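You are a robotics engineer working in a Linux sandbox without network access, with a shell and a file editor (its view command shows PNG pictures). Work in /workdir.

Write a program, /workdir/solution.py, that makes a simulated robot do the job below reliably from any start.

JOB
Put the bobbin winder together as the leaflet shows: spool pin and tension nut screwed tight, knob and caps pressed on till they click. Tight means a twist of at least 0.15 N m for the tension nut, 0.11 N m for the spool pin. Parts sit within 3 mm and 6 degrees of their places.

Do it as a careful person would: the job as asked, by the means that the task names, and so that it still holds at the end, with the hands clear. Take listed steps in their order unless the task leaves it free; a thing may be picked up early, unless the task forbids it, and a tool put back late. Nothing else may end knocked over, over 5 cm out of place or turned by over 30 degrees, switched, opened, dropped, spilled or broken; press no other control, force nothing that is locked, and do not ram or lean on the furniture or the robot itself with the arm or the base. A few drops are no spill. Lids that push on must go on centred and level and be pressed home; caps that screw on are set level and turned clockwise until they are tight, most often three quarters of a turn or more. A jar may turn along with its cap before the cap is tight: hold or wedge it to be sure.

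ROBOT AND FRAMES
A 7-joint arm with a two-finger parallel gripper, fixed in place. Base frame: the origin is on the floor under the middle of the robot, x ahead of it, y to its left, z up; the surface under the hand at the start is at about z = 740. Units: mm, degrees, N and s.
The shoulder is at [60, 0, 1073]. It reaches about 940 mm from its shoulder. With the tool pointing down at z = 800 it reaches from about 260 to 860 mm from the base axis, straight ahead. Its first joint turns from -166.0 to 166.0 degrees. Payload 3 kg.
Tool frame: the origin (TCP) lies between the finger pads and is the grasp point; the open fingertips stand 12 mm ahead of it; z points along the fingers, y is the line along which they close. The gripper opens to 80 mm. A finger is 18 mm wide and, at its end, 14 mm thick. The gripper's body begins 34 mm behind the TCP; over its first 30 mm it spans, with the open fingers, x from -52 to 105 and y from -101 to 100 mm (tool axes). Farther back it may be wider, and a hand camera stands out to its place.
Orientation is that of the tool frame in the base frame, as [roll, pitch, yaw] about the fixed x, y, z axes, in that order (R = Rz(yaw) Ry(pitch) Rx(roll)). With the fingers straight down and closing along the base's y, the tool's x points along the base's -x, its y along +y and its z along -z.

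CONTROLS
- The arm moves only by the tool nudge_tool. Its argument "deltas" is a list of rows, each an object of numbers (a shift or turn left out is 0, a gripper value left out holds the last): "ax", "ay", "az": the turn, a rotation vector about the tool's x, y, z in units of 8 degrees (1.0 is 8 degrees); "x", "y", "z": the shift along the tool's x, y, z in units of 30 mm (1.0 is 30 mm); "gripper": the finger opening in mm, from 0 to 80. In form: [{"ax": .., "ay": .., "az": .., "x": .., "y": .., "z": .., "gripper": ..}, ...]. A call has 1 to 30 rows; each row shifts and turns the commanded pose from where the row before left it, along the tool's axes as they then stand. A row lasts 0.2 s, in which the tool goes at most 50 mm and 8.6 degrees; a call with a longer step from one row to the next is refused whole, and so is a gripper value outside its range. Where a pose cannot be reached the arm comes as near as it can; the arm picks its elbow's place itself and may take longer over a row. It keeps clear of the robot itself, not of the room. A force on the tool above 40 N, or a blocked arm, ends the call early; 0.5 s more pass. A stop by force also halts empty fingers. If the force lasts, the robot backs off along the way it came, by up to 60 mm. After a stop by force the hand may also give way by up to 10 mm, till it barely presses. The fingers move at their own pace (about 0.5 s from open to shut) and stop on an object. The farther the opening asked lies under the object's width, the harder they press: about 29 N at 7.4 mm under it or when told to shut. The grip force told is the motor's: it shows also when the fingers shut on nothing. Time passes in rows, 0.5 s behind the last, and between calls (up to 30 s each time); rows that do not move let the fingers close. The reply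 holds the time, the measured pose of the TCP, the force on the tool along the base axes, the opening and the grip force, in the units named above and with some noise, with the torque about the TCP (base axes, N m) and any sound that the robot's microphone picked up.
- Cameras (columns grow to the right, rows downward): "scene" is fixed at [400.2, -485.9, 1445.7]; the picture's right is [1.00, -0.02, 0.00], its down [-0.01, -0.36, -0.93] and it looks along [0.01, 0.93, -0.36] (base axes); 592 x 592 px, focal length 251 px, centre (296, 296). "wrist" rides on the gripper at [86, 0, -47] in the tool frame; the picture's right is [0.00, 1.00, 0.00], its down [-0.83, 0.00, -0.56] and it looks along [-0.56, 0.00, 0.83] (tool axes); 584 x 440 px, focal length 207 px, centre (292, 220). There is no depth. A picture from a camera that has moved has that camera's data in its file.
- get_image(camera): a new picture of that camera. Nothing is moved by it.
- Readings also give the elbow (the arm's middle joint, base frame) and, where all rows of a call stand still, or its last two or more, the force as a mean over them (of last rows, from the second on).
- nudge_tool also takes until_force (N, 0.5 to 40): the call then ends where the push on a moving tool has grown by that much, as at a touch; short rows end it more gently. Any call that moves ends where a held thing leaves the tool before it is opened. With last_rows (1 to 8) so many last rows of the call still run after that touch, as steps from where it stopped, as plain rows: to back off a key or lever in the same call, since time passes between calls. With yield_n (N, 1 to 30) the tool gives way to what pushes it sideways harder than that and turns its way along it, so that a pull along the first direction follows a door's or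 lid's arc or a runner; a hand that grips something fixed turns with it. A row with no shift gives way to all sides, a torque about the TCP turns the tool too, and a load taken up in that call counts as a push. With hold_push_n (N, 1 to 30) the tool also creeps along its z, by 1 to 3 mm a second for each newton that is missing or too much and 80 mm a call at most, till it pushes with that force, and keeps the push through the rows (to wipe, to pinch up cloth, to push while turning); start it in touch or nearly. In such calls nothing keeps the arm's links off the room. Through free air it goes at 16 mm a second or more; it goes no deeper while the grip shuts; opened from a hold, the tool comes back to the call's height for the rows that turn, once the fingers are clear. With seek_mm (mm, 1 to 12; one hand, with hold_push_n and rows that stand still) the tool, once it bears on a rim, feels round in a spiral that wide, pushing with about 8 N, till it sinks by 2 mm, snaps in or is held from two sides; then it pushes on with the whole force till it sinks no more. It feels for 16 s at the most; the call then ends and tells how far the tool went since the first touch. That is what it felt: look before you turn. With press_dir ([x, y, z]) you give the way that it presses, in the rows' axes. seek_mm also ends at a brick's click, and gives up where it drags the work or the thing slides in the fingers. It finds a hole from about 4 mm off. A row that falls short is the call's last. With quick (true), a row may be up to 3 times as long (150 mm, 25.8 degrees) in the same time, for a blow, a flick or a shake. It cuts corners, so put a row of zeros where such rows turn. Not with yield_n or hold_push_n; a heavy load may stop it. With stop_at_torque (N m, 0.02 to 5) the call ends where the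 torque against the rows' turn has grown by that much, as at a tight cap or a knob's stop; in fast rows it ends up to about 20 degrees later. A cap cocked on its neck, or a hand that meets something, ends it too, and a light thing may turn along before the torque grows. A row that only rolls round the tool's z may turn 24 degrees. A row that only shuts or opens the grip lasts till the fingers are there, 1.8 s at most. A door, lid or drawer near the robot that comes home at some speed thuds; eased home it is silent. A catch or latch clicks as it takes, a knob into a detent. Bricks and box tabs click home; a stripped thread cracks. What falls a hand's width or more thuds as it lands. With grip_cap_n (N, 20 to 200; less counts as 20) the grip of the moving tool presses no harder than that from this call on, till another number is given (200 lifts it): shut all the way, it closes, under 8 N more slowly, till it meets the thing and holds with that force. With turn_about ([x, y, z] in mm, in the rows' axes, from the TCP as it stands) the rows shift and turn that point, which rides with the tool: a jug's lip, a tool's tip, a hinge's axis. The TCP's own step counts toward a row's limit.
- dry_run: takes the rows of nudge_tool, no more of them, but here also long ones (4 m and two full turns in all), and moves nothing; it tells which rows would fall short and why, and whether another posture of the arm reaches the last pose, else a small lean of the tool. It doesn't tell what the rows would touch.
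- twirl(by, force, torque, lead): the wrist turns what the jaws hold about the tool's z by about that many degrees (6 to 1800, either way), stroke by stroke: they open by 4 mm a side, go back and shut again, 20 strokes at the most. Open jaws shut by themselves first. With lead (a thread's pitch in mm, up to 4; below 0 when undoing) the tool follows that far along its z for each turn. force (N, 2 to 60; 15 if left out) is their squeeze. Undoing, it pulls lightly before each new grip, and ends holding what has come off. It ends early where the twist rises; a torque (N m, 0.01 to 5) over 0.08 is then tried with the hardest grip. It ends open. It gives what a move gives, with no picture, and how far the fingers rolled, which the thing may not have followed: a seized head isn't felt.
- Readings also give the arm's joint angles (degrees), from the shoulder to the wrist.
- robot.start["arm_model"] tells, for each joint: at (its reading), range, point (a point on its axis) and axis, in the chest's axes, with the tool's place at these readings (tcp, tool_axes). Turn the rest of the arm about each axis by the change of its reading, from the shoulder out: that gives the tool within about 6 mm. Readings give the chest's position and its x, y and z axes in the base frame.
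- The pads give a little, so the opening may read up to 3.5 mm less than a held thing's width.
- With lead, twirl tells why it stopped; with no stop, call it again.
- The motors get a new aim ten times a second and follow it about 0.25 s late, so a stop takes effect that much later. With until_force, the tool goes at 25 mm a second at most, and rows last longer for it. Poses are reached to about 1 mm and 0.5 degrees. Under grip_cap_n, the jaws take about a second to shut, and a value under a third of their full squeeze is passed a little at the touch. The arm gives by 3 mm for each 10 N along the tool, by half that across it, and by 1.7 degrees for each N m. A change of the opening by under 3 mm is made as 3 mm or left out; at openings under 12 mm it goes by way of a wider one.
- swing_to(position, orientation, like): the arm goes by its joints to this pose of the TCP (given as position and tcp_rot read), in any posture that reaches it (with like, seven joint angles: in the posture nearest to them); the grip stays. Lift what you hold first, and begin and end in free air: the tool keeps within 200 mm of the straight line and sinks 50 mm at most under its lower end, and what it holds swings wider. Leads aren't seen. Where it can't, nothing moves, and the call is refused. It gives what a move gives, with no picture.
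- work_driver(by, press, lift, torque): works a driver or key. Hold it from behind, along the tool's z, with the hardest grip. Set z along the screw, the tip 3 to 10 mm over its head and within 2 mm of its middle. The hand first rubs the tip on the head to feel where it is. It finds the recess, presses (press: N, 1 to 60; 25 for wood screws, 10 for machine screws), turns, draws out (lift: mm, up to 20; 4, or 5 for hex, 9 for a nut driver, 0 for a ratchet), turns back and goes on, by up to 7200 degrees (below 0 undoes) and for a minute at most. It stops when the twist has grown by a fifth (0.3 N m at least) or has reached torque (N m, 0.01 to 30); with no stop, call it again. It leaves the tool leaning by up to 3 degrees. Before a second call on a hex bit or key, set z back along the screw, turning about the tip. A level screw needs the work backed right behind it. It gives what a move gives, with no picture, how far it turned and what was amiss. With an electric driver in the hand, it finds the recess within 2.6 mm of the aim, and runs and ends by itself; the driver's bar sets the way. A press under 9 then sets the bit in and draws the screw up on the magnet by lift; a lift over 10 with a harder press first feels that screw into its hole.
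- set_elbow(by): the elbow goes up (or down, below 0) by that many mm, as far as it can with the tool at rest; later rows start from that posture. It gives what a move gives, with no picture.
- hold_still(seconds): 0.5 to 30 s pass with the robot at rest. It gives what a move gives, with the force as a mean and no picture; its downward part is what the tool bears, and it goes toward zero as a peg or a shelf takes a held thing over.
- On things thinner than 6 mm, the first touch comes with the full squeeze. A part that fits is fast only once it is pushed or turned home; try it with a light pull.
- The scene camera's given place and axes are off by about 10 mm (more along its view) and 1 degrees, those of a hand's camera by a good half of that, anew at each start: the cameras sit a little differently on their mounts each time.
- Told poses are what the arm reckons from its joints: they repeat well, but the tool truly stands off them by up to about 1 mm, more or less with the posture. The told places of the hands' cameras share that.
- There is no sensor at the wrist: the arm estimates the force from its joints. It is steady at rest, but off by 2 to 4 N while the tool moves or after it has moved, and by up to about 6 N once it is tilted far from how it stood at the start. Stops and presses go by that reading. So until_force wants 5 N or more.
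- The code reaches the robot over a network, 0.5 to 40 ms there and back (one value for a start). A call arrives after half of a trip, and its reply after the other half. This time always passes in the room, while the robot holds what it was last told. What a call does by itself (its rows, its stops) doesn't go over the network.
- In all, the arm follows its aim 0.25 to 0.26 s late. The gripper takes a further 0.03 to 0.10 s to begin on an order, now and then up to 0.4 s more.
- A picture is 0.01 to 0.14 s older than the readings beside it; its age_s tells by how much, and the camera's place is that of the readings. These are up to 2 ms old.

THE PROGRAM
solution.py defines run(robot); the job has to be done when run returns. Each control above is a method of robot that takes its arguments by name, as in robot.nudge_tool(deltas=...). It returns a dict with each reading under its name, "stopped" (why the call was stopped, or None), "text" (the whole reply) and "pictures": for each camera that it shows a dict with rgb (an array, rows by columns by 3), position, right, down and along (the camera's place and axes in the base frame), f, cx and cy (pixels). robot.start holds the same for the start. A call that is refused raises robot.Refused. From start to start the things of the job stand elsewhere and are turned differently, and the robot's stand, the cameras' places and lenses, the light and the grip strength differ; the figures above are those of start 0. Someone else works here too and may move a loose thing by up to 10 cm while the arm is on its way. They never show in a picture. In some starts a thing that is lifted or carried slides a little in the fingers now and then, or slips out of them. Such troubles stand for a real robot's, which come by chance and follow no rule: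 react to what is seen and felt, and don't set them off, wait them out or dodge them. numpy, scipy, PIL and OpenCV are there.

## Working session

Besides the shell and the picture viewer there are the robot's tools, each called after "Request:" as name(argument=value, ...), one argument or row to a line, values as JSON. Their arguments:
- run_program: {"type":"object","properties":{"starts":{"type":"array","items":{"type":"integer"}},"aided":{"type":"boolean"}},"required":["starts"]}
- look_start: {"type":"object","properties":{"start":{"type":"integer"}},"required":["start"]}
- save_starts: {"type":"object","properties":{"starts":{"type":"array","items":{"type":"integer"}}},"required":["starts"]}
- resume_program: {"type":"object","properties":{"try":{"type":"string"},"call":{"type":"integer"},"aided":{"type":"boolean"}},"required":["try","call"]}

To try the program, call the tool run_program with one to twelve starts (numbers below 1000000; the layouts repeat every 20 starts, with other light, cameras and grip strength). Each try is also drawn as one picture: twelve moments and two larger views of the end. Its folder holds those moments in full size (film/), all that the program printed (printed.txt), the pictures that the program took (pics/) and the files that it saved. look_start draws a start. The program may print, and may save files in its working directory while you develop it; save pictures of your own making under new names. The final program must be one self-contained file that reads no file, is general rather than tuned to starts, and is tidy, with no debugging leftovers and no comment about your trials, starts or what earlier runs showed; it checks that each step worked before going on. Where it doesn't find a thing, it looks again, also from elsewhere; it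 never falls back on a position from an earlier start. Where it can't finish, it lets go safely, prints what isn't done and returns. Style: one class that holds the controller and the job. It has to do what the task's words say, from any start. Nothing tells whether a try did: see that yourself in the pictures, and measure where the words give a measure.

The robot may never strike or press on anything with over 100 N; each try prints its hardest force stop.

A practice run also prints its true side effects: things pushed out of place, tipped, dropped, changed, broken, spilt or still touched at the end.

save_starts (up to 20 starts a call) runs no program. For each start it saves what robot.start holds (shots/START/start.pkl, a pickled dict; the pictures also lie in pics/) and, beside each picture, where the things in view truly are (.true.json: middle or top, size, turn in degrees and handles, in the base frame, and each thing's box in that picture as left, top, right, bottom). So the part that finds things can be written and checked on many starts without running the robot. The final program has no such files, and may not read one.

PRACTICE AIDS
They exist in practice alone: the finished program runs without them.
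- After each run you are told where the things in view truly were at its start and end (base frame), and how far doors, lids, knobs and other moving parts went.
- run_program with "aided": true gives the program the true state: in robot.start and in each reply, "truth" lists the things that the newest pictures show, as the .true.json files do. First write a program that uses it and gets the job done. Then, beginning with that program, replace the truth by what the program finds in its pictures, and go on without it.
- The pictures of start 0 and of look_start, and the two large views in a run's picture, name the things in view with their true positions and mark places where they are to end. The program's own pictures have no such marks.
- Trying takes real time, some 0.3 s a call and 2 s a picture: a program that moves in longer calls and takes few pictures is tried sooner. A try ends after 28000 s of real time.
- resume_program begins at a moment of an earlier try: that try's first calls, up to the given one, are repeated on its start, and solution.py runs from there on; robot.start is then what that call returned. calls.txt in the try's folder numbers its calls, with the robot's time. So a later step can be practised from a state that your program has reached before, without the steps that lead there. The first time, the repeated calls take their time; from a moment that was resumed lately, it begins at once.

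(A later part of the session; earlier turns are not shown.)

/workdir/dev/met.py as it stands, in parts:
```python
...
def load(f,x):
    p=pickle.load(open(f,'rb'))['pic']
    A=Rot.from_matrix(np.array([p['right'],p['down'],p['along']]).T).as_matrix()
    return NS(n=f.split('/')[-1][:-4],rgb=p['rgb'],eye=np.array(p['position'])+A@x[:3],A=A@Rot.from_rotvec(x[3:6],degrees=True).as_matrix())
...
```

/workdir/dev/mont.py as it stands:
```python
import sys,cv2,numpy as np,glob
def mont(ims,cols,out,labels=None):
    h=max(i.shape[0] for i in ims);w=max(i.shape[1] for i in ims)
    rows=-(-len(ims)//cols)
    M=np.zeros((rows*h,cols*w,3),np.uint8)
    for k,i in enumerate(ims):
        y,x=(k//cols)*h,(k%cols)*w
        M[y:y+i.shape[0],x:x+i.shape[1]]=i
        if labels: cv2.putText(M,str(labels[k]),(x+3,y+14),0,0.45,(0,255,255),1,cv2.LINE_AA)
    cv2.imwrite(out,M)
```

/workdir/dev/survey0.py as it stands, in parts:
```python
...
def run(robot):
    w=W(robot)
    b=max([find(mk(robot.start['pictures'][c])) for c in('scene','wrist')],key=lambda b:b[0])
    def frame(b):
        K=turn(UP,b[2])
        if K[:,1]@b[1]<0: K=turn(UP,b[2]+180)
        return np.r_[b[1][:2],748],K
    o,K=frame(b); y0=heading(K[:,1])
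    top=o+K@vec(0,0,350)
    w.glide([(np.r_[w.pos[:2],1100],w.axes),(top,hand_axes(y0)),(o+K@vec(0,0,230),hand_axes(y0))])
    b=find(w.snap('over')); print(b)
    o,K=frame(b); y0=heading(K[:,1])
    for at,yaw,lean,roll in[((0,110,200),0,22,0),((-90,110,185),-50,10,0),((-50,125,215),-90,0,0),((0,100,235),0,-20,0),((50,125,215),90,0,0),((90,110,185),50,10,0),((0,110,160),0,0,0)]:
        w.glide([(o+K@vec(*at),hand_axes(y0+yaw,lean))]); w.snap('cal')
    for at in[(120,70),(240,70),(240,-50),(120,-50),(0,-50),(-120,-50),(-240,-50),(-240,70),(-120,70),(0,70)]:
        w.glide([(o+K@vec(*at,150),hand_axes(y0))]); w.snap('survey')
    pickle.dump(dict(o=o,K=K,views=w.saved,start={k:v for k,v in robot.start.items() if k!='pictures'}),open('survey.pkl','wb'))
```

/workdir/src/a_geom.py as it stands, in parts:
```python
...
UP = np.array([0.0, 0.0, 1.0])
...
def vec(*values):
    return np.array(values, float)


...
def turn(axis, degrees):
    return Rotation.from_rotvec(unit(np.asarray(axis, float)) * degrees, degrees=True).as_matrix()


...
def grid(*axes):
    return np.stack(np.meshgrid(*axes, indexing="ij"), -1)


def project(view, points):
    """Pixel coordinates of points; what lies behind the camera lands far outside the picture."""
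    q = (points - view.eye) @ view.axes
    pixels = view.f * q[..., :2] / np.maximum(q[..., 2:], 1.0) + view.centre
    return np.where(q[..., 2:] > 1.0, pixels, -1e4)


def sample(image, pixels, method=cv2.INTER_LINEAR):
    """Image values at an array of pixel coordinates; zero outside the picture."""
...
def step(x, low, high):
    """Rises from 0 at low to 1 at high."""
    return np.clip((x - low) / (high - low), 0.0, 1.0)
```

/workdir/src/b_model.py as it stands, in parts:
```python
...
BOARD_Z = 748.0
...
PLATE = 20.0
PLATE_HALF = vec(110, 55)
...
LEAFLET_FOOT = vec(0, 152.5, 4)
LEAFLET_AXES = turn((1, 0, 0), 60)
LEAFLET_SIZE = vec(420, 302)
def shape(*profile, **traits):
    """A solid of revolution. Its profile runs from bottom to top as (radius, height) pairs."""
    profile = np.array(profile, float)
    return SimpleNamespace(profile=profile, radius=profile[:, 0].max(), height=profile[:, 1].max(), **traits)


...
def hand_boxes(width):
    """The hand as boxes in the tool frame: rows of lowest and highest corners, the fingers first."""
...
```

Request:
run_program(
  starts=[20,22,39],
  aided=true,
)

```text
start 20: the program ran to its end; ended at 36 s after 36 calls; force stops 0; side effects: none; picture: runs/006_start20/film.png
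truly, at the start (base frame, mm): drive wheel middle [544.0, 269.0, 761.0], turned -45.0 degrees; winder spindle middle [417.0, 184.0, 768.0], turned -45.0 degrees; steel bobbin middle [265.0, 295.0, 753.0], turned 166.0 degrees; tension disc middle [396.0, 445.0, 760.0], turned -45.0 degrees; tension disc middle [435.0, 407.0, 760.0], turned -45.0 degrees; tension spring middle [240.0, 429.0, 755.0], turned -136.0 degrees; spool felt middle [477.0, 363.0, 760.0], turned -45.0 degrees; orange spool middle [165.0, 306.0, 755.0], turned -47.0 degrees; hub cap middle [347.0, 173.0, 747.0], turned -78.0 degrees; crank knob middle [463.0, 230.0, 764.0], turned 135.0 degrees; tension nut middle [255.0, 478.0, 755.0], turned -111.0 degrees; spool pin middle [207.0, 399.0, 756.0], turned -138.0 degrees; spool cap middle [152.0, 518.0, 747.0], turned 56.0 degrees; winder base middle [350.0, 343.0, 789.0], turned -45.0 degrees; folded green t-shirt middle [675.0, 67.0, 771.0], turned -44.0 degrees
truly, at the end (base frame, mm): drive wheel middle [544.0, 269.0, 761.0], turned -45.0 degrees; winder spindle middle [417.0, 184.0, 768.0], turned -45.0 degrees; steel bobbin middle [265.0, 295.0, 753.0], turned 166.0 degrees; tension disc middle [396.0, 445.0, 760.0], turned -45.0 degrees; tension disc middle [435.0, 407.0, 760.0], turned -45.0 degrees; tension spring middle [240.0, 429.0, 755.0], turned -136.0 degrees; spool felt middle [477.0, 363.0, 760.0], turned -45.0 degrees; orange spool middle [165.0, 306.0, 755.0], turned -47.0 degrees; hub cap middle [347.0, 173.0, 747.0], turned -78.0 degrees; crank knob middle [463.0, 230.0, 764.0], turned 135.0 degrees; tension nut middle [255.0, 478.0, 755.0], turned -111.0 degrees; spool pin middle [207.0, 399.0, 756.0], turned -138.0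 degrees; spool cap middle [152.0, 518.0, 747.0], turned 56.0 degrees; winder base middle [350.0, 343.0, 789.0], turned -45.0 degrees; work board middle [438.0, 431.0, 749.0], turned -45.0 degrees; winder leaflet middle [526.0, 519.0, 881.0], turned -45.0 degrees
[0.5 0.3 0.9] [ 0.2 -0.1  0.1] None [49.8, -8.3, 0.5, 143.2, 0.2, 44.9, 5.1] [83.1, 28.0, 1398.1]
(np.float32(0.9445234), array([350., 340., 764.]), 135)
[-0.4 -0.8 -0.9] [-0.1  0.3  0. ] None [48.0, 5.9, 0.2, 140.0, -5.1, 12.5, 8.0] [136.0, 84.9, 1378.9]
[-0.   0.3  0.3] [ 0.1 -0.5 -0.1] None [66.6, 12.6, -7.4, 125.7, -12.8, 37.9, 74.4] [129.1, 131.8, 1362.9]
[-0.   0.7 -0.3] [-0.   0.6  0.1] None [62.6, 12.6, -9.4, 119.2, 3.3, 48.7, 96.1] [139.9, 126.0, 1364.0]
[ 0.6 -0.4  0.3] [ 0.1 -0.1 -0.1] None [49.2, 16.5, -1.0, 107.2, 1.4, 76.0, 2.7] [171.0, 127.0, 1353.0]
[0.4 0.1 0. ] [-0.2 -0.2  0.1] None [41.1, 11.3, 2.5, 120.9, -1.0, 47.8, -90.8] [165.0, 97.1, 1367.0]
[-0.9 -0.4  0.1] [-0.1 -0.1 -0. ] None [37.7, 10.5, 0.4, 128.9, 14.0, 35.9, -67.9] [168.8, 85.0, 1369.2]
[-0.5  1.  -0.2] [0.1 0.  0. ] None [52.4, 14.7, -3.7, 125.6, 1.6, 39.6, 2.6] [161.9, 124.2, 1357.8]
[ 0.2 -0.6  0. ] [0.2 0.1 0.1] None [43.1, 11.1, -7.4, 133.0, 2.8, 35.9, -11.5] [170.9, 89.0, 1366.9]
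[-0.  -0.7 -0.3] [-0.3  0.3  0.1] None [36.9, 16.1, -13.6, 125.9, 5.6, 39.0, -25.6] [202.9, 83.0, 1354.1]
[-0.4  1.7 -0.3] [ 0.1 -0.1 -0.3] None [34.4, 0.5, -16.5, 147.9, 0.4, 31.4, -27.2] [141.1, 27.2, 1388.0]
[ 0.4 -1.   0.4] [ 0.1 -0.1  0.2] None [40.6, -5.6, -8.1, 155.3, -1.5, 30.2, -11.4] [106.0, 24.0, 1394.9]
[-0.1  0.3 -0.5] [-0.  -0.1 -0.1] None [47.9, -6.5, 2.4, 156.6, 0.3, 29.8, 5.1] [88.0, 36.1, 1395.9]
[-0.8  0.5  0. ] [-0.1  0.1 -0.2] None [54.6, -2.4, 12.0, 151.4, 1.1, 31.1, 20.9] [85.1, 64.9, 1392.0]
[ 0.4 -0.6  0.5] [-0.1  0.2  0.2] None [60.8, 5.8, 18.6, 140.8, -3.0, 33.8, 36.7] [89.9, 109.1, 1379.1]
[ 0.4 -0.7 -0.1] [0.1 0.1 0.2] None [61.5, 20.0, 11.7, 119.8, -6.0, 40.7, 31.9] [133.0, 170.1, 1342.0]
[-0.4 -0.3  0.9] [ 0.1 -0.4 -0.2] None [52.5, 13.2, 9.2, 129.8, -3.9, 37.0, 19.8] [141.8, 127.9, 1361.9]
[ 0.   0.4 -0.6] [-0.1  0.2 -0. ] None [43.4, 10.5, 5.5, 133.9, -1.5, 35.8, 5.0] [155.1, 101.2, 1369.1]

start 22: the program ran to its end; ended at 37 s after 36 calls; force stops 0; side effects: none; picture: runs/006_start22/film.png
truly, at the start (base frame, mm): drive wheel middle [509.0, 445.0, 761.0], turned -45.0 degrees; winder spindle middle [382.0, 361.0, 768.0], turned -45.0 degrees; steel bobbin middle [412.0, 288.0, 753.0], turned -37.0 degrees; tension disc middle [361.0, 622.0, 760.0], turned -45.0 degrees; tension disc middle [400.0, 583.0, 760.0], turned -45.0 degrees; tension spring middle [237.0, 634.0, 755.0], turned 125.0 degrees; spool felt middle [442.0, 540.0, 760.0], turned -45.0 degrees; orange spool middle [229.0, 772.0, 770.0], turned -82.0 degrees; hub cap middle [460.0, 361.0, 755.0], turned 135.0 degrees; crank knob middle [428.0, 407.0, 764.0], turned 135.0 degrees; tension nut middle [213.0, 663.0, 755.0], turned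 117.0 degrees; spool pin middle [206.0, 495.0, 755.0], turned -121.0 degrees; spool cap middle [285.0, 390.0, 752.0], turned -49.0 degrees; winder base middle [315.0, 520.0, 789.0], turned -45.0 degrees; work board middle [403.0, 608.0, 749.0], turned -45.0 degrees; winder leaflet middle [491.0, 696.0, 881.0], turned -45.0 degrees
truly, at the end (base frame, mm): drive wheel middle [509.0, 445.0, 761.0], turned -45.0 degrees; winder spindle middle [382.0, 361.0, 768.0], turned -45.0 degrees; steel bobbin middle [412.0, 288.0, 753.0], turned -37.0 degrees; tension disc middle [361.0, 622.0, 760.0], turned -45.0 degrees; tension disc middle [400.0, 583.0, 760.0], turned -45.0 degrees; tension spring middle [237.0, 634.0, 755.0], turned 125.0 degrees; spool felt middle [442.0, 540.0, 760.0], turned -45.0 degrees; orange spool middle [229.0, 772.0, 770.0], turned -82.0 degrees; hub cap middle [460.0, 361.0, 755.0], turned 135.0 degrees; crank knob middle [428.0, 407.0, 764.0], turned 135.0 degrees; tension nut middle [213.0, 663.0, 755.0], turned 117.0 degrees; spool pin middle [206.0, 495.0, 755.0], turned -121.0 degrees; spool cap middle [285.0, 390.0, 752.0], turned -49.0 degrees; winder base middle [315.0, 520.0, 789.0], turned -45.0 degrees; work board middle [403.0, 608.0, 749.0], turned -45.0 degrees; winder leaflet middle [491.0, 696.0, 881.0], turned -45.0 degrees
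[-0.3  0.1  0.3] [-0.1 -0.1 -0.2] None [60.8, 11.0, 2.5, 118.9, -0.7, 50.2, 19.0] [126.1, 125.1, 1368.0]
(np.float32(0.9238278), array([320., 525., 764.]), 135)
[-0.3  0.   0.2] [ 0.1  0.1 -0. ] None [65.5, 24.7, -4.8, 110.8, -9.9, 23.8, 24.9] [152.1, 185.1, 1326.2]
[-0.1 -0.2 -0.5] [-0.1  0.   0.1] None [79.0, 37.7, -11.9, 86.2, -3.0, 54.1, 76.3] [126.1, 249.1, 1274.0]
[ 0.5 -0.2 -0.2] [ 0.3 -0.1  0.1] None [75.3, 37.3, -14.6, 81.7, 9.9, 62.0, 103.9] [144.9, 241.0, 1276.0]
[-0.4  0.4  0.5] [-0.2  0.2  0. ] None [59.0, 43.4, 0.7, 64.4, 4.6, 91.9, 14.0] [202.0, 238.1, 1246.0]
[0.1 0.3 0. ] [ 0.  -0.1  0.1] None [46.6, 31.9, 12.0, 90.0, -7.5, 58.8, -74.4] [209.1, 183.0, 1298.2]
[-0.1 -0.7  0.4] [-0.   0.2 -0.1] None [44.0, 26.9, 8.9, 104.7, 4.4, 41.6, -46.3] [206.0, 159.2, 1318.0]
[ 0.3  0.8 -0.2] [ 0.1 -0.1 -0.2] None [62.1, 35.1, -1.6, 92.6, 1.1, 52.3, 15.3] [179.1, 219.1, 1284.0]
[ 0.4 -0.3  0.7] [ 0.1 -0.1  0. ] None [55.7, 26.0, -4.9, 109.5, 3.0, 44.5, 4.2] [185.0, 170.9, 1321.1]
[-0.   0.2  0.4] [-0.1 -0.1  0. ] None [46.5, 25.9, -6.7, 109.8, 4.1, 44.5, -7.5] [213.1, 146.9, 1320.9]
[ 0.3  0.2 -0.1] [ 0.  -0.1  0.1] None [46.5, 9.3, -7.3, 135.7, 1.9, 35.0, -7.3] [158.0, 88.0, 1372.0]
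[0.1 0.6 0.1] [0. 0. 0.] None [54.1, 9.4, -1.4, 135.3, 0.4, 35.3, 7.3] [140.0, 106.9, 1371.0]
[-0.8 -1.   0.4] [-0.1  0.1  0. ] None [61.5, 13.2, 3.8, 129.8, -1.4, 37.2, 21.3] [128.1, 135.9, 1362.0]
[ 0.1  0.  -0.5] [-0.1  0.1  0. ] None [71.9, 20.7, 4.5, 118.2, -2.3, 41.2, 32.8] [112.0, 181.0, 1340.0]
[-0.1 -0.2  0.4] [ 0.   0.1 -0. ] None [79.3, 31.1, 6.7, 101.1, -4.5, 48.1, 43.0] [94.0, 231.2, 1301.1]
[ 0.  -0.6  0.3] [0.  0.  0.1] None [75.7, 49.0, 5.5, 70.0, -4.7, 61.2, 36.5] [125.0, 285.2, 1218.0]
[0.5 0.2 0.2] [0.1 0.  0.1] None [67.0, 36.9, 5.1, 91.3, -3.8, 51.8, 28.3] [153.0, 237.9, 1276.8]
[ 0.1 -0.1  0.2] [0.1 0.  0.1] None [60.0, 29.5, 1.8, 103.6, -1.2, 46.7, 17.3] [171.0, 198.0, 1306.9]

start 39: the program ran to its end; ended at 38 s after 36 calls; force stops 0; side effects: none; picture: runs/006_start39/film.png
truly, at the start (base frame, mm): drive wheel middle [686.0, 339.0, 761.0], turned -45.0 degrees; winder spindle middle [551.0, 231.0, 768.0], turned -44.0 degrees; steel bobbin middle [599.0, 151.0, 745.0], turned 80.0 degrees; tension disc middle [537.0, 516.0, 760.0], turned -45.0 degrees; tension disc middle [576.0, 477.0, 760.0], turned -45.0 degrees; tension spring middle [490.0, 525.0, 755.0], turned -63.0 degrees; spool felt middle [619.0, 434.0, 760.0], turned -45.0 degrees; orange spool middle [436.0, 295.0, 762.0], turned 165.0 degrees; hub cap middle [636.0, 255.0, 755.0], turned 135.0 degrees; crank knob middle [605.0, 301.0, 764.0], turned 135.0 degrees; tension nut middle [455.0, 613.0, 755.0], turned 115.0 degrees; spool pin middle [340.0, 488.0, 756.0], turned 36.0 degrees; spool cap middle [393.0, 649.0, 755.0], turned 161.0 degrees; winder base middle [491.0, 414.0, 789.0], turned -45.0 degrees; work board middle [580.0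, 502.0, 749.0], turned -45.0 degrees; winder leaflet middle [667.0, 590.0, 881.0], turned -45.0 degrees
truly, at the end (base frame, mm): drive wheel middle [686.0, 339.0, 761.0], turned -45.0 degrees; winder spindle middle [551.0, 231.0, 768.0], turned -44.0 degrees; steel bobbin middle [599.0, 151.0, 745.0], turned 80.0 degrees; tension disc middle [537.0, 516.0, 760.0], turned -45.0 degrees; tension disc middle [576.0, 477.0, 760.0], turned -45.0 degrees; tension spring middle [490.0, 525.0, 755.0], turned -63.0 degrees; spool felt middle [619.0, 434.0, 760.0], turned -45.0 degrees; orange spool middle [436.0, 295.0, 762.0], turned 165.0 degrees; hub cap middle [636.0, 255.0, 755.0], turned 135.0 degrees; crank knob middle [605.0, 301.0, 764.0], turned 135.0 degrees; tension nut middle [455.0, 613.0, 755.0], turned 115.0 degrees; spool pin middle [340.0, 488.0, 756.0], turned 36.0 degrees; spool cap middle [393.0, 649.0, 755.0], turned 161.0 degrees; winder base middle [491.0, 414.0, 789.0], turned -45.0 degrees; work board middle [580.0, 502.0, 749.0], turned -45.0 degrees; winder leaflet middle [667.0, 590.0, 881.0], turned -45.0 degrees
[0.  0.  0.8] [0.1 0.  0. ] None [44.5, 14.1, -0.6, 114.2, 0.3, 51.6, -1.2] [173.0, 110.0, 1359.0]
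(np.float32(0.9486766), array([490., 415., 764.]), 135)
[-0.8 -0.5 -0.5] [-0.1  0.1  0. ] None [46.1, 26.9, -2.0, 107.7, 2.6, 23.7, -2.7] [212.1, 154.0, 1318.1]
[ 0.6  0.3 -0.8] [ 0.1 -0.3 -0.2] None [66.2, 35.3, -15.8, 91.9, 0.4, 48.4, 58.4] [180.1, 216.9, 1285.1]
[0.7 0.2 0.2] [-0.4  0.4  0. ] None [61.7, 39.1, -18.4, 79.3, 12.9, 64.1, 86.5] [205.9, 217.0, 1269.1]
[-0.4 -0.8  0.2] [ 0.3 -0.1  0. ] None [45.6, 48.4, -2.7, 55.6, 1.7, 95.6, -1.7] [266.1, 205.1, 1220.8]
[-0.   1.   0.3] [-0.1  0.1  0.1] None [32.7, 38.2, 10.2, 79.3, -7.0, 63.2, -91.2] [270.2, 152.0, 1271.1]
[ 0.2 -0.4 -0.5] [ 0.  -0.3 -0.2] None [30.8, 34.8, 5.4, 91.0, 7.1, 49.3, -64.2] [269.1, 133.9, 1286.0]
[-0.7 -0.5  0.6] [-0.2 -0.1  0.2] None [48.7, 38.0, -5.6, 87.7, 4.0, 54.7, -3.2] [236.9, 189.1, 1272.1]
[ 0.6  0.7 -0.3] [ 0.3  0.3 -0.1] None [39.4, 34.4, -6.4, 95.6, 5.2, 50.4, -14.1] [256.1, 148.8, 1286.9]
[-0.2 -0.6  0.3] [-0.2 -0.1  0. ] None [31.9, 40.1, -9.4, 86.1, 7.2, 54.5, -24.5] [293.0, 128.9, 1262.1]
[ 0.3  0.7 -0.1] [0.1 0.1 0. ] None [30.7, 22.6, -10.6, 115.6, 6.1, 42.4, -28.6] [237.0, 87.0, 1334.1]
[-0.1  0.   0.1] [-0.1  0.1  0. ] None [39.0, 16.8, -7.5, 124.5, 3.4, 39.0, -15.7] [198.0, 98.0, 1352.2]
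[-0.6 -0.7 -0.1] [-0.1  0.1  0. ] None [47.1, 14.5, -3.2, 127.8, 1.3, 37.8, -2.0] [171.1, 113.1, 1358.0]
[ 0.   0.5 -0.5] [ 0.1 -0.4 -0. ] None [55.2, 16.1, 1.2, 125.5, -1.0, 38.2, 12.1] [154.0, 138.0, 1353.9]
[-0.1 -0.3  0.4] [ 0.   0.1 -0.1] None [65.4, 20.9, 2.3, 117.8, -1.1, 41.4, 23.5] [136.0, 174.1, 1339.1]
[0.6 0.3 0.1] [ 0.1  0.2 -0.1] None [62.4, 38.6, 1.8, 88.2, -1.2, 53.4, 19.7] [178.9, 233.1, 1268.8]
[0.5 0.3 0.3] [ 0.2 -0.4  0.1] None [53.8, 33.3, 0.6, 97.3, -0.6, 49.1, 9.6] [202.0, 196.0, 1292.0]
[-1.2  0.8  0.2] [-0.2  0.2  0.2] None [46.7, 32.1, -2.8, 99.3, 2.0, 49.1, -2.2] [226.1, 169.9, 1297.0]
```

```bash
cd /workdir; python3 - <<'E'
import sys; sys.path.insert(0,'dev')
from mont import *
import pickle
d=pickle.load(open('runs/006_start20/survey.pkl','rb'))
V=d['views']
mont([V[i]['pic']['rgb'][::-1,::-1,::-1] for i in(15,16,17,14,13,10)],3,'v/m1.png')
print([ (v['tag'],len(v['truth']) if v['truth'] else None) for v in V]); print(V[10]['truth'][0])
for v in V[:5]: print(v['axes'].T@(v['pic']['position']-v['pos']), v['axes'].T@v['pic']['along'])
E
```

```text
[('over', 16), ('cal', 16), ('cal', 16), ('cal', 16), ('cal', 16), ('cal', 16), ('cal', 16), ('cal', 16), ('survey', 16), ('survey', 16), ('survey', 16), ('survey', 16), ('survey', 16), ('survey', 16), ('survey', 16), ('survey', 16), ('survey', 16), ('survey', 16)]
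{'name': 'drive wheel', 'centre': [544.0, 269.0, 761.0], 'size': [90.0, 90.0, 26.0], 'yaw': -45.0, 'tilt': 0, 'foot_top_z': [748.0, 774.0]}
[ 86.03586944   0.58410458 -45.89965133] [-0.56032453 -0.00094365  0.82826056]
[ 86.12182899   0.71762542 -46.54036512] [-0.55962676 -0.00151715  0.82875029]
[ 86.46250825   0.57049933 -46.63656503] [-0.56062911 -0.00343551  0.82812898]
[ 86.09852567  -0.10422341 -46.50046253] [-0.56360239 -0.00291443  0.82602595]
[ 85.56931795   0.73548021 -46.46117621] [-5.59865443e-01 -5.60469520e-04  8.28640961e-01]
```

View /workdir/v/m1.png

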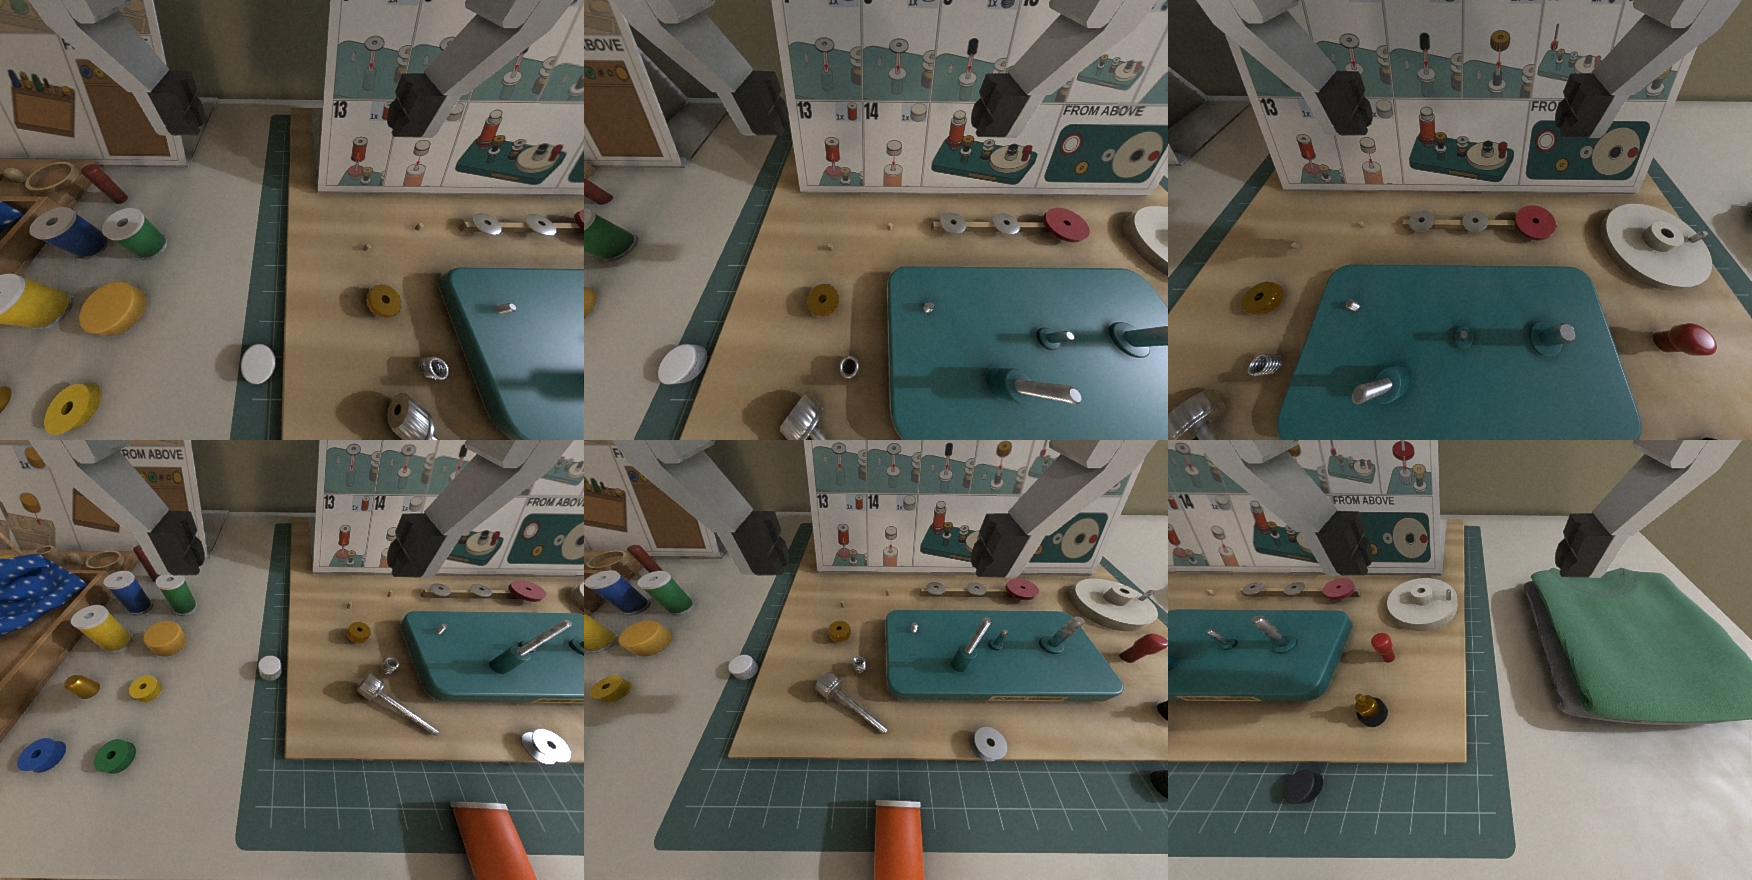

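```bash
cd /workdir; cat > dev/t1.py <<'E'
exec(open('src/a_geom.py').read())
import pickle
np.set_printoptions(precision=2,suppress=True,linewidth=200)
for st in(20,39):
  d=pickle.load(open(f'runs/006_start{st}/survey.pkl','rb'))
  am=d['start']['arm_model']
  def fk(q):
    R=np.eye(3);t=np.zeros(3)
    for a,p,q0,q1 in zip(am['axis'],am['point'],am['at'],q):
        r=turn(a,q1-q0); t=t+R@(np.array(p)-r@p); R=R@r
    return R@am['tcp']+t+[0,0,1073],R@np.array(am['tool_axes']).T
  M=np.array([[0,1,0],[-.8275,0,-.5615],[-.5615,0,.8275]]).T
  for v in d['views'][:12]:
    p=v['pic'];A=np.array([p['right'],p['down'],p['along']]).T
    Rc=A@M.T; pc=p['position']-Rc@vec(86,0,-46.5)
    P,R=fk(v['q'])
    print('cam-tcp',pc-v['pos'],Rotation.from_matrix(Rc@v['axes'].T).as_rotvec(degrees=True),' fk-tcp',P-v['pos'],Rotation.from_matrix(R@v['axes'].T).as_rotvec(degrees=True))
E
python3 dev/t1.py
```

```text
cam-tcp [-0.41  0.27 -0.73] [-0.08  0.04 -0.05]  fk-tcp [ 0.1  -0.19 -0.6 ] [-0.02 -0.01 -0.04]
cam-tcp [-0.49  0.28 -0.23] [-0.09  0.09 -0.1 ]  fk-tcp [ 0.55 -0.05 -0.1 ] [-0.01  0.03 -0.05]
cam-tcp [-0.48  0.34 -0.05] [-0.15  0.08 -0.12]  fk-tcp [ 0.32 -0.31 -0.03] [-0.03  0.01 -0.02]
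cam-tcp [-0.25 -0.28  0.22] [-0.19 -0.02 -0.11]  fk-tcp [-0.36  0.21  0.17] [ 0.03 -0.05  0.04]
cam-tcp [-0.3   0.65 -0.32] [-0.1   0.06 -0.02]  fk-tcp [0.24 0.47 0.37] [ 0.03 -0.08  0.03]
cam-tcp [-0.86  0.41 -0.23] [-0.04  0.16 -0.11]  fk-tcp [ 0.13 -0.3   0.03] [ 0.04  0.02 -0.07]
cam-tcp [-0.4   0.35  0.01] [-0.06  0.11 -0.1 ]  fk-tcp [ 0.42 -0.35 -0.38] [-0.01  0.01 -0.02]
cam-tcp [-0.27  0.51  0.02] [-0.08  0.04 -0.05]  fk-tcp [ 0.34 -0.03  0.65] [ 0.02 -0.03 -0.  ]
cam-tcp [-0.28  0.43 -0.26] [-0.09  0.01 -0.08]  fk-tcp [-0.14  0.12  0.4 ] [ 0.04 -0.04 -0.02]
cam-tcp [-0.46  0.66  0.1 ] [-0.15  0.04 -0.1 ]  fk-tcp [ 0.14 -0.3   0.06] [-0.1   0.03 -0.07]
cam-tcp [-0.13  0.49 -0.22] [-0.09  0.02 -0.04]  fk-tcp [0.11 0.08 0.2 ] [-0.01 -0.05  0.06]
cam-tcp [-0.21  0.43 -0.21] [-0.05  0.1  -0.11]  fk-tcp [ 0.26  0.09 -0.01] [-0.02  0.04  0.04]
cam-tcp [ 0.58 -0.33  0.1 ] [ 0.04 -0.1   0.01]  fk-tcp [ 0.39 -0.04  0.49] [-0.   -0.02 -0.07]
cam-tcp [ 0.23 -0.83  0.21] [ 0.06 -0.14 -0.02]  fk-tcp [-0.41 -0.22 -0.52] [-0.08  0.01 -0.01]
cam-tcp [ 0.32 -0.62  0.29] [ 0.01 -0.1   0.07]  fk-tcp [-0.71  0.31 -0.56] [-0.05  0.01  0.16]
cam-tcp [ 0.22 -0.83 -0.07] [ 0.05 -0.08  0.03]  fk-tcp [-0.39  0.16 -0.4 ] [ 0.1   0.02 -0.08]
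cam-tcp [ 0.59 -0.23 -0.13] [ 0.09 -0.08 -0.02]  fk-tcp [0.53 0.04 0.92] [ 0.11 -0.09 -0.04]
cam-tcp [-0.26 -0.55 -0.3 ] [0.06 0.04 0.05]  fk-tcp [-0.18  0.45  0.14] [0.05 0.02 0.02]
cam-tcp [ 0.13 -0.31  0.47] [ 0.09 -0.05  0.07]  fk-tcp [-0.04 -0.47 -0.54] [-0.06  0.04  0.03]
cam-tcp [ 0.75 -0.26 -0.05] [ 0.04 -0.05  0.04]  fk-tcp [-0.08 -0.09 -0.38] [-0.05  0.09 -0.05]
cam-tcp [ 0.33 -0.32  0.02] [ 0.06 -0.05  0.  ]  fk-tcp [-0.16  0.36  0.26] [-0.02  0.03 -0.02]
cam-tcp [ 0.31 -0.29 -0.02] [ 0.08 -0.05  0.  ]  fk-tcp [-0.14  0.   -0.08] [ 0.01  0.08 -0.03]
cam-tcp [ 0.45 -0.2   0.06] [ 0.05 -0.1  -0.01]  fk-tcp [-0.46  0.1  -0.26] [-0.05  0.03 -0.03]
cam-tcp [ 0.32 -0.73 -0.11] [ 0.1  -0.12  0.03]  fk-tcp [-0.13 -0.86 -0.63] [-0.01  0.01 -0.13]
```

```bash
cd /workdir; cat > src/c_calib.py <<'E'


# ---------------------------------------------------------------------------- cameras


def make_view(picture, tool=None, width=80.0):
    """A picture with its camera. tool is the (position, axes) of the TCP if the camera rides on the hand."""
    axes = Rotation.from_matrix(np.array([picture[k] for k in ("right", "down", "along")]).T).as_matrix()
    eye = np.array(picture["position"], float)
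    return SimpleNamespace(rgb=np.asarray(picture["rgb"], np.float32), f=picture["f"],
                           centre=vec(picture["cx"], picture["cy"]) - 0.5, told=(eye, axes),
                           eye=eye, axes=axes, tool=tool, width=width)


def apply_mount(view, mount):
    """Corrects a wrist view by the mount's error: a shift and a turn in the camera's own axes."""
    eye, axes = view.told
    view.eye = eye + axes @ mount[:3]
    view.axes = axes @ Rotation.from_rotvec(mount[3:], degrees=True).as_matrix()


def box_corners(box):
    return grid(*np.transpose(box)).reshape(-1, 3)


def clear_of_hand(view, margin):
    """Mask of the pixels that the hand does not cover."""
    mask = np.ones(view.rgb.shape[:2], np.uint8)
    position, axes = view.tool
    for box in hand_boxes(view.width)[:7]:
        pixels = project(view, position + box_corners(box) @ axes.T)
        cv2.fillConvexPoly(mask, cv2.convexHull(np.round(pixels).astype(np.int32)), 0)
    return cv2.erode(mask, np.ones((2 * margin + 1,) * 2), borderValue=0)


def match_plate(view, cell=5.0):
    """The best match of a teal plate on wood: (score from 0 to 1, middle, direction of its length)."""
    ground = grid(np.arange(-400, 950, cell), np.arange(-950, 950, cell), [BOARD_Z + PLATE - 4])[:, :, 0]
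    log = np.log(cv2.GaussianBlur(view.rgb, (0, 0), 1) + 8)
    log -= np.median((log - log[..., 1:2]).reshape(-1, 3), 0)
    red, green, blue = np.moveaxis(sample(log, project(view, ground)), -1, 0)
    teal, wood = step(green - red, 0.3, 0.5), step(red - blue, 0.05, 0.2)
    window = grid(*[np.arange(-36, 37) * cell] * 2)
    best = (-1.0, None, None)
    for yaw in np.arange(0, 180, 3.0):
        outside = (abs(window @ turn(UP, yaw)[:2, :2]) - PLATE_HALF).max(-1)
        plate, ring = np.float32(outside < -2), np.float32((outside > 4) & (outside < 32))
        score = cv2.filter2D(teal, -1, plate / plate.sum()) * cv2.filter2D(wood, -1, ring / ring.sum())
        at = np.unravel_index(score.argmax(), score.shape)
        if score[at] > best[0]:
            best = (score[at], ground[at], yaw)
    return best


def peak_offset(before, at, after):
    """Where the parabola through three neighbouring values peaks."""
    return np.clip(0.5 * (before - after) / np.minimum(before - 2 * at + after, -1e-9), -1, 1)


def track_leaflet(views, origin, axes, reach, half=12):
    """Follows corners of the leaflet's print through the views. Rows: track, view, column, row, weight."""
    sheet = grid(np.arange(LEAFLET_SIZE[1]), np.arange(LEAFLET_SIZE[0]) - LEAFLET_SIZE[0] / 2)

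    def on_sheet(along_up):
        return origin + along_up[..., ::-1] @ axes[:, :2].T

    flats, masks, scales = [], [], []
    for view in views:
        pixels = project(view, on_sheet(sheet))
        du, dv = np.gradient(pixels, axis=(0, 1))
        area = abs(du[..., 0] * dv[..., 1] - du[..., 1] * dv[..., 0])
        scale = area / np.sqrt((du ** 2 + dv ** 2).sum(-1) + 1e-9)
        flat = cv2.GaussianBlur(sample(np.log(view.rgb.mean(-1) + 10), pixels, cv2.INTER_CUBIC), (0, 0), 1.2)
        seen = sample(clear_of_hand(view, 4 + reach), pixels, cv2.INTER_NEAREST) & (scale > 0.35)
        flats.append(flat - cv2.GaussianBlur(flat, (0, 0), 5))
        masks.append(cv2.erode(seen, np.ones((2 * half + 1,) * 2), borderValue=0))
        scales.append(np.minimum(scale, 1.0))
    flats = [np.pad(flat, reach) for flat in flats]
    rows, track = [], 0
    sharpest = np.argmax([mask * scale for mask, scale in zip(masks, scales)], 0)
    for i, (flat, mask) in enumerate(zip(flats, masks)):
        corners = cv2.goodFeaturesToTrack(flat[reach:-reach, reach:-reach], 80, 0.1, 14,
                                          mask=mask & (sharpest == i), blockSize=9)
        for x, y in [] if corners is None else corners[:, 0].astype(int):
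            patch = flat[y + reach - half:y + reach + half + 1, x + reach - half:x + reach + half + 1]
            track += 1
            for j in [j for j, other in enumerate(masks) if other[y, x]]:
                window = flats[j][y - half:y + half + 2 * reach + 1, x - half:x + half + 2 * reach + 1]
                match = cv2.matchTemplate(window, patch, cv2.TM_CCOEFF_NORMED)
                r, c = np.unravel_index(match.argmax(), match.shape)
                if match[r, c] > 0.85 and 0 < r < 2 * reach and 0 < c < 2 * reach:
                    shift = vec(r + peak_offset(*match[r - 1:r + 2, c]), c + peak_offset(*match[r, c - 1:c + 2]))
                    pixel = project(views[j], on_sheet(sheet[y, x] + shift - reach))
                    rows.append((track, j, *pixel, scales[j][y, x]))
    return np.array(rows).reshape(-1, 5)


def calibrate_mount(views, kit):
    """The wrist camera's mount error that makes all views agree on the leaflet, and how well they then do."""
    foot, sheet = kit.origin + kit.axes @ LEAFLET_FOOT, kit.axes @ LEAFLET_AXES
    eyes, cameras = (np.array([view.told[k] for view in views]) for k in (0, 1))

    def plane(x):
        axes = sheet @ Rotation.from_rotvec([x[6], x[7], 0], degrees=True).as_matrix()
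        return foot + axes[:, 2] * x[8], axes

    def disagreement(x, rows):
        track, i = rows[:, :2].T.astype(int)
        weight = rows[:, 4]
        origin, axes = plane(x)
        eye = (eyes + cameras @ x[:3])[i]
        rays = np.c_[(rows[:, 2:4] - views[0].centre) / views[0].f, np.ones(len(rows))]
        rays = np.einsum("nij,nj->ni", cameras[i], Rotation.from_rotvec(x[3:6], degrees=True).apply(rays))
        hits = (eye - origin + rays * (((origin - eye) @ axes[:, 2]) / (rays @ axes[:, 2]))[:, None]) @ axes[:, :2]
        means = np.transpose([np.bincount(track, h * weight ** 2) for h in hits.T])[track]
        errors = (hits - means / np.bincount(track, weight ** 2)[track, None]) * weight[:, None]
        return np.r_[errors.ravel(), x * 0.02]

    x = np.zeros(9)
    for reach, scale in ((16, 1.0), (5, 0.4), (3, 0.3)):
        rows = track_leaflet(views, *plane(x), reach)
        if len(rows) < 100:
            return x[:6], np.inf
        fit = least_squares(disagreement, x, loss="cauchy", f_scale=scale, args=(rows,))
        x = fit.x
        for view in views:
            apply_mount(view, x[:6])
    return x[:6], np.median(abs(fit.fun))
E
cat > dev/lib.py <<'E'
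import glob,pickle,time,sys,os,json
for f in sorted(glob.glob('/workdir/src/*.py')): exec(open(f).read())
from mont import mont
np.set_printoptions(precision=2,suppress=True,linewidth=200)
def survey(f):
    d=pickle.load(open(f,'rb'))
    V=[]
    for v in d['views']:
        w=make_view(v['pic'],(v['pos'],v['axes']),v['width']); w.tag=v['tag']; V.append(w)
    return d,V,SimpleNamespace(origin=d['o'],axes=d['K'])
E
cat > dev/t1.py <<'E'
from lib import *
M=Rotation.from_matrix(np.array([[0,1,0],[-.8275,0,-.5615],[-.5615,0,.8275]]).T).as_matrix()
for st in(20,22,39):
  for mode in range(4):
    d,V,kit=survey(f'runs/006_start{st}/survey.pkl')
    for v in V:
        p,R=v.tool; e,A=v.told
        if mode==1: v.told=(p+R@vec(86,0,-46.5),R@M)
        if mode==2: v.told=(p+A@M.T@vec(86,0,-46.5),A)
        if mode==3: v.told=(p+R@vec(86,0,-46.5),A)
        apply_mount(v,np.zeros(6))
    t=time.time(); m,e=calibrate_mount(V,kit)
    print(st,mode,m,round(e,3),np.mean([(v.eye-v.tool[0])@v.tool[1] for v in V],0),np.std([(v.eye-v.tool[0])@v.tool[1] for v in V],0),round(time.time()-t,1))
E
python3 dev/t1.py
```

```text
20 0 [ 1.13 -2.16  9.59 -0.35 -0.03 -0.57] 0.068 [ 82.24   1.69 -37.29] [0.27 0.25 0.2 ] 2.1
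20 1 [ 1.28 -0.73  8.99 -0.27 -0.07 -0.5 ] 0.06 [ 81.56   1.28 -38.65] [0. 0. 0.] 1.8
20 2 [ 1.06 -1.17  9.04 -0.29 -0.   -0.55] 0.053 [ 81.84   1.2  -38.47] [0.05 0.06 0.1 ] 1.9
20 3 [ 1.25 -1.32  9.04 -0.32 -0.01 -0.55] 0.058 [ 82.03   1.24 -38.27] [0.01 0.01 0.01] 1.8
22 0 [ 2.91 -5.2   0.97  0.25  0.22  0.38] 0.057 [ 89.73   3.45 -42.53] [0.42 0.28 0.17] 2.2
22 1 [ 3.04 -4.53  0.29  0.17  0.08  0.44] 0.059 [ 89.59   3.04 -43.72] [0. 0. 0.] 2.1
22 2 [ 2.77 -4.74  0.51  0.23  0.18  0.38] 0.047 [ 89.68   3.   -43.32] [0.02 0.05 0.04] 2.0
22 3 [ 2.98 -4.95  0.69  0.22  0.19  0.38] 0.057 [ 89.7    2.98 -43.15] [0. 0. 0.] 1.9
39 0 [-2.91 -3.9   0.96 -0.38  0.5  -0.25] 0.06 [ 88.7   -3.45 -43.44] [0.27 0.3  0.19] 1.9
39 1 [-2.8  -3.4   0.72 -0.47  0.49 -0.3 ] 0.067 [ 88.41  -2.8  -44.  ] [0. 0. 0.] 1.9
39 2 [-2.87 -3.14  0.58 -0.37  0.49 -0.27] 0.056 [ 88.35  -2.91 -44.1 ] [0.03 0.05 0.05] 1.9
39 3 [-2.96 -3.13  0.53 -0.35  0.5  -0.26] 0.058 [ 88.29  -2.96 -44.3 ] [0. 0. 0.] 1.9
```

```bash
cd /workdir; python3 - <<'E'
import re
s=open('src/c_calib.py').read()
a=s.index('def make_view');b=s.index('def box_corners')
s=s[:a]+'''def make_view(picture, tool=None, width=80.0):
    """A picture with its camera. tool is the (position, axes) of the TCP if the camera rides on the hand."""
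    axes = Rotation.from_matrix(np.array([picture[k] for k in ("right", "down", "along")]).T).as_matrix()
    return SimpleNamespace(rgb=np.asarray(picture["rgb"], np.float32), f=picture["f"],
                           centre=vec(picture["cx"], picture["cy"]) - 0.5, tool=tool, width=width,
                           eye=np.array(picture["position"], float), axes=axes, told_axes=axes)


def apply_mount(view, mount):
    """Places a wrist camera by its mount: its offset from the TCP and its turn, both in its told axes."""
    view.eye = view.tool[0] + view.told_axes @ mount[:3]
    view.axes = view.told_axes @ Rotation.from_rotvec(mount[3:], degrees=True).as_matrix()


'''+s[b:]
s=s.replace('''def calibrate_mount(views, kit):
    """The wrist camera's mount error that''','''def calibrate_mount(views, kit, mount):
    """The wrist camera's mount that''')
s=s.replace("    eyes, cameras = (np.array([view.told[k] for view in views]) for k in (0, 1))\n","    tcps, cameras = np.array([view.tool[0] for view in views]), np.array([view.told_axes for view in views])\n    guess = np.r_[mount, 0, 0, 0]\n")
s=s.replace("(eyes + cameras @ x[:3])","(tcps + cameras @ x[:3])").replace("x * 0.02]","(x - guess) * 0.02]").replace("    x = np.zeros(9)\n","    x = guess\n")
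open('src/c_calib.py','w').write(s)
s=open('dev/lib.py').read()
s+='''
def calibrated(f):
    d,V,kit=survey(f)
    m=np.r_[(V[0].eye-V[0].tool[0])@V[0].axes,0,0,0]
    c=f[:-4]+'_mount.npy'
    if os.path.exists(c): m=np.load(c)
    else:
        m,e=calibrate_mount(V,kit,m); np.save(c,m)
    for v in V: apply_mount(v,m)
    return d,V,kit,m
'''
open('dev/lib.py','w').write(s)
s=open('dev/survey0.py').read()
s=s.replace("[(120,70),(240,70),(240,-50),(120,-50),(0,-50),(-120,-50),(-240,-50),(-240,70),(-120,70),(0,70)]","[(120,45),(240,45),(240,-85),(120,-85),(0,-85),(-120,-85),(-240,-85),(-240,45),(-120,45),(0,45)]")
s=re.sub(r"        print\(np.round\(s.pos-pos.*\n","        if np.linalg.norm(s.pos-pos)>3: print('short',pos,s.pos)\n",s).replace("; print(b)","")
open('dev/survey0.py','w').write(s)
E
cat > dev/t1.py <<'E'
from lib import *
ims=[]
for st in(20,22,39):
    d,V,kit,m=calibrated(f'runs/006_start{st}/survey.pkl')
    im=np.mean([v.rgb for v in V],0)[...,::-1]; im=np.clip(im*1.6,0,255).astype(np.uint8)
    S=7
    big=cv2.resize(im,None,fx=S,fy=S,interpolation=cv2.INTER_CUBIC)
    for sg in(1,-1):
        C=box_corners(np.array([(-9,sg*40,-6),(9,sg*48.5,12)]))
        px=np.mean([project(v,v.tool[0]+C@v.tool[1].T) for v in V],0)
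        for i in range(8):
            for j in range(i):
                if (C[i]!=C[j]).sum()==1: cv2.line(big,tuple(((px[i]+.5)*S-.5).round().astype(int)),tuple(((px[j]+.5)*S-.5).round().astype(int)),(0,255,0),1)
        c=(px.mean(0)*S).astype(int); ims.append(big[c[1]-290:c[1]+290,c[0]-280:c[0]+280])
mont([ims[i] for i in(0,2,4,1,3,5)],3,'v/m1.png')
E
python3 dev/t1.py; cat src/a_geom.py src/b_model.py dev/survey0.py > solution.py
```

```text
(no output)
```

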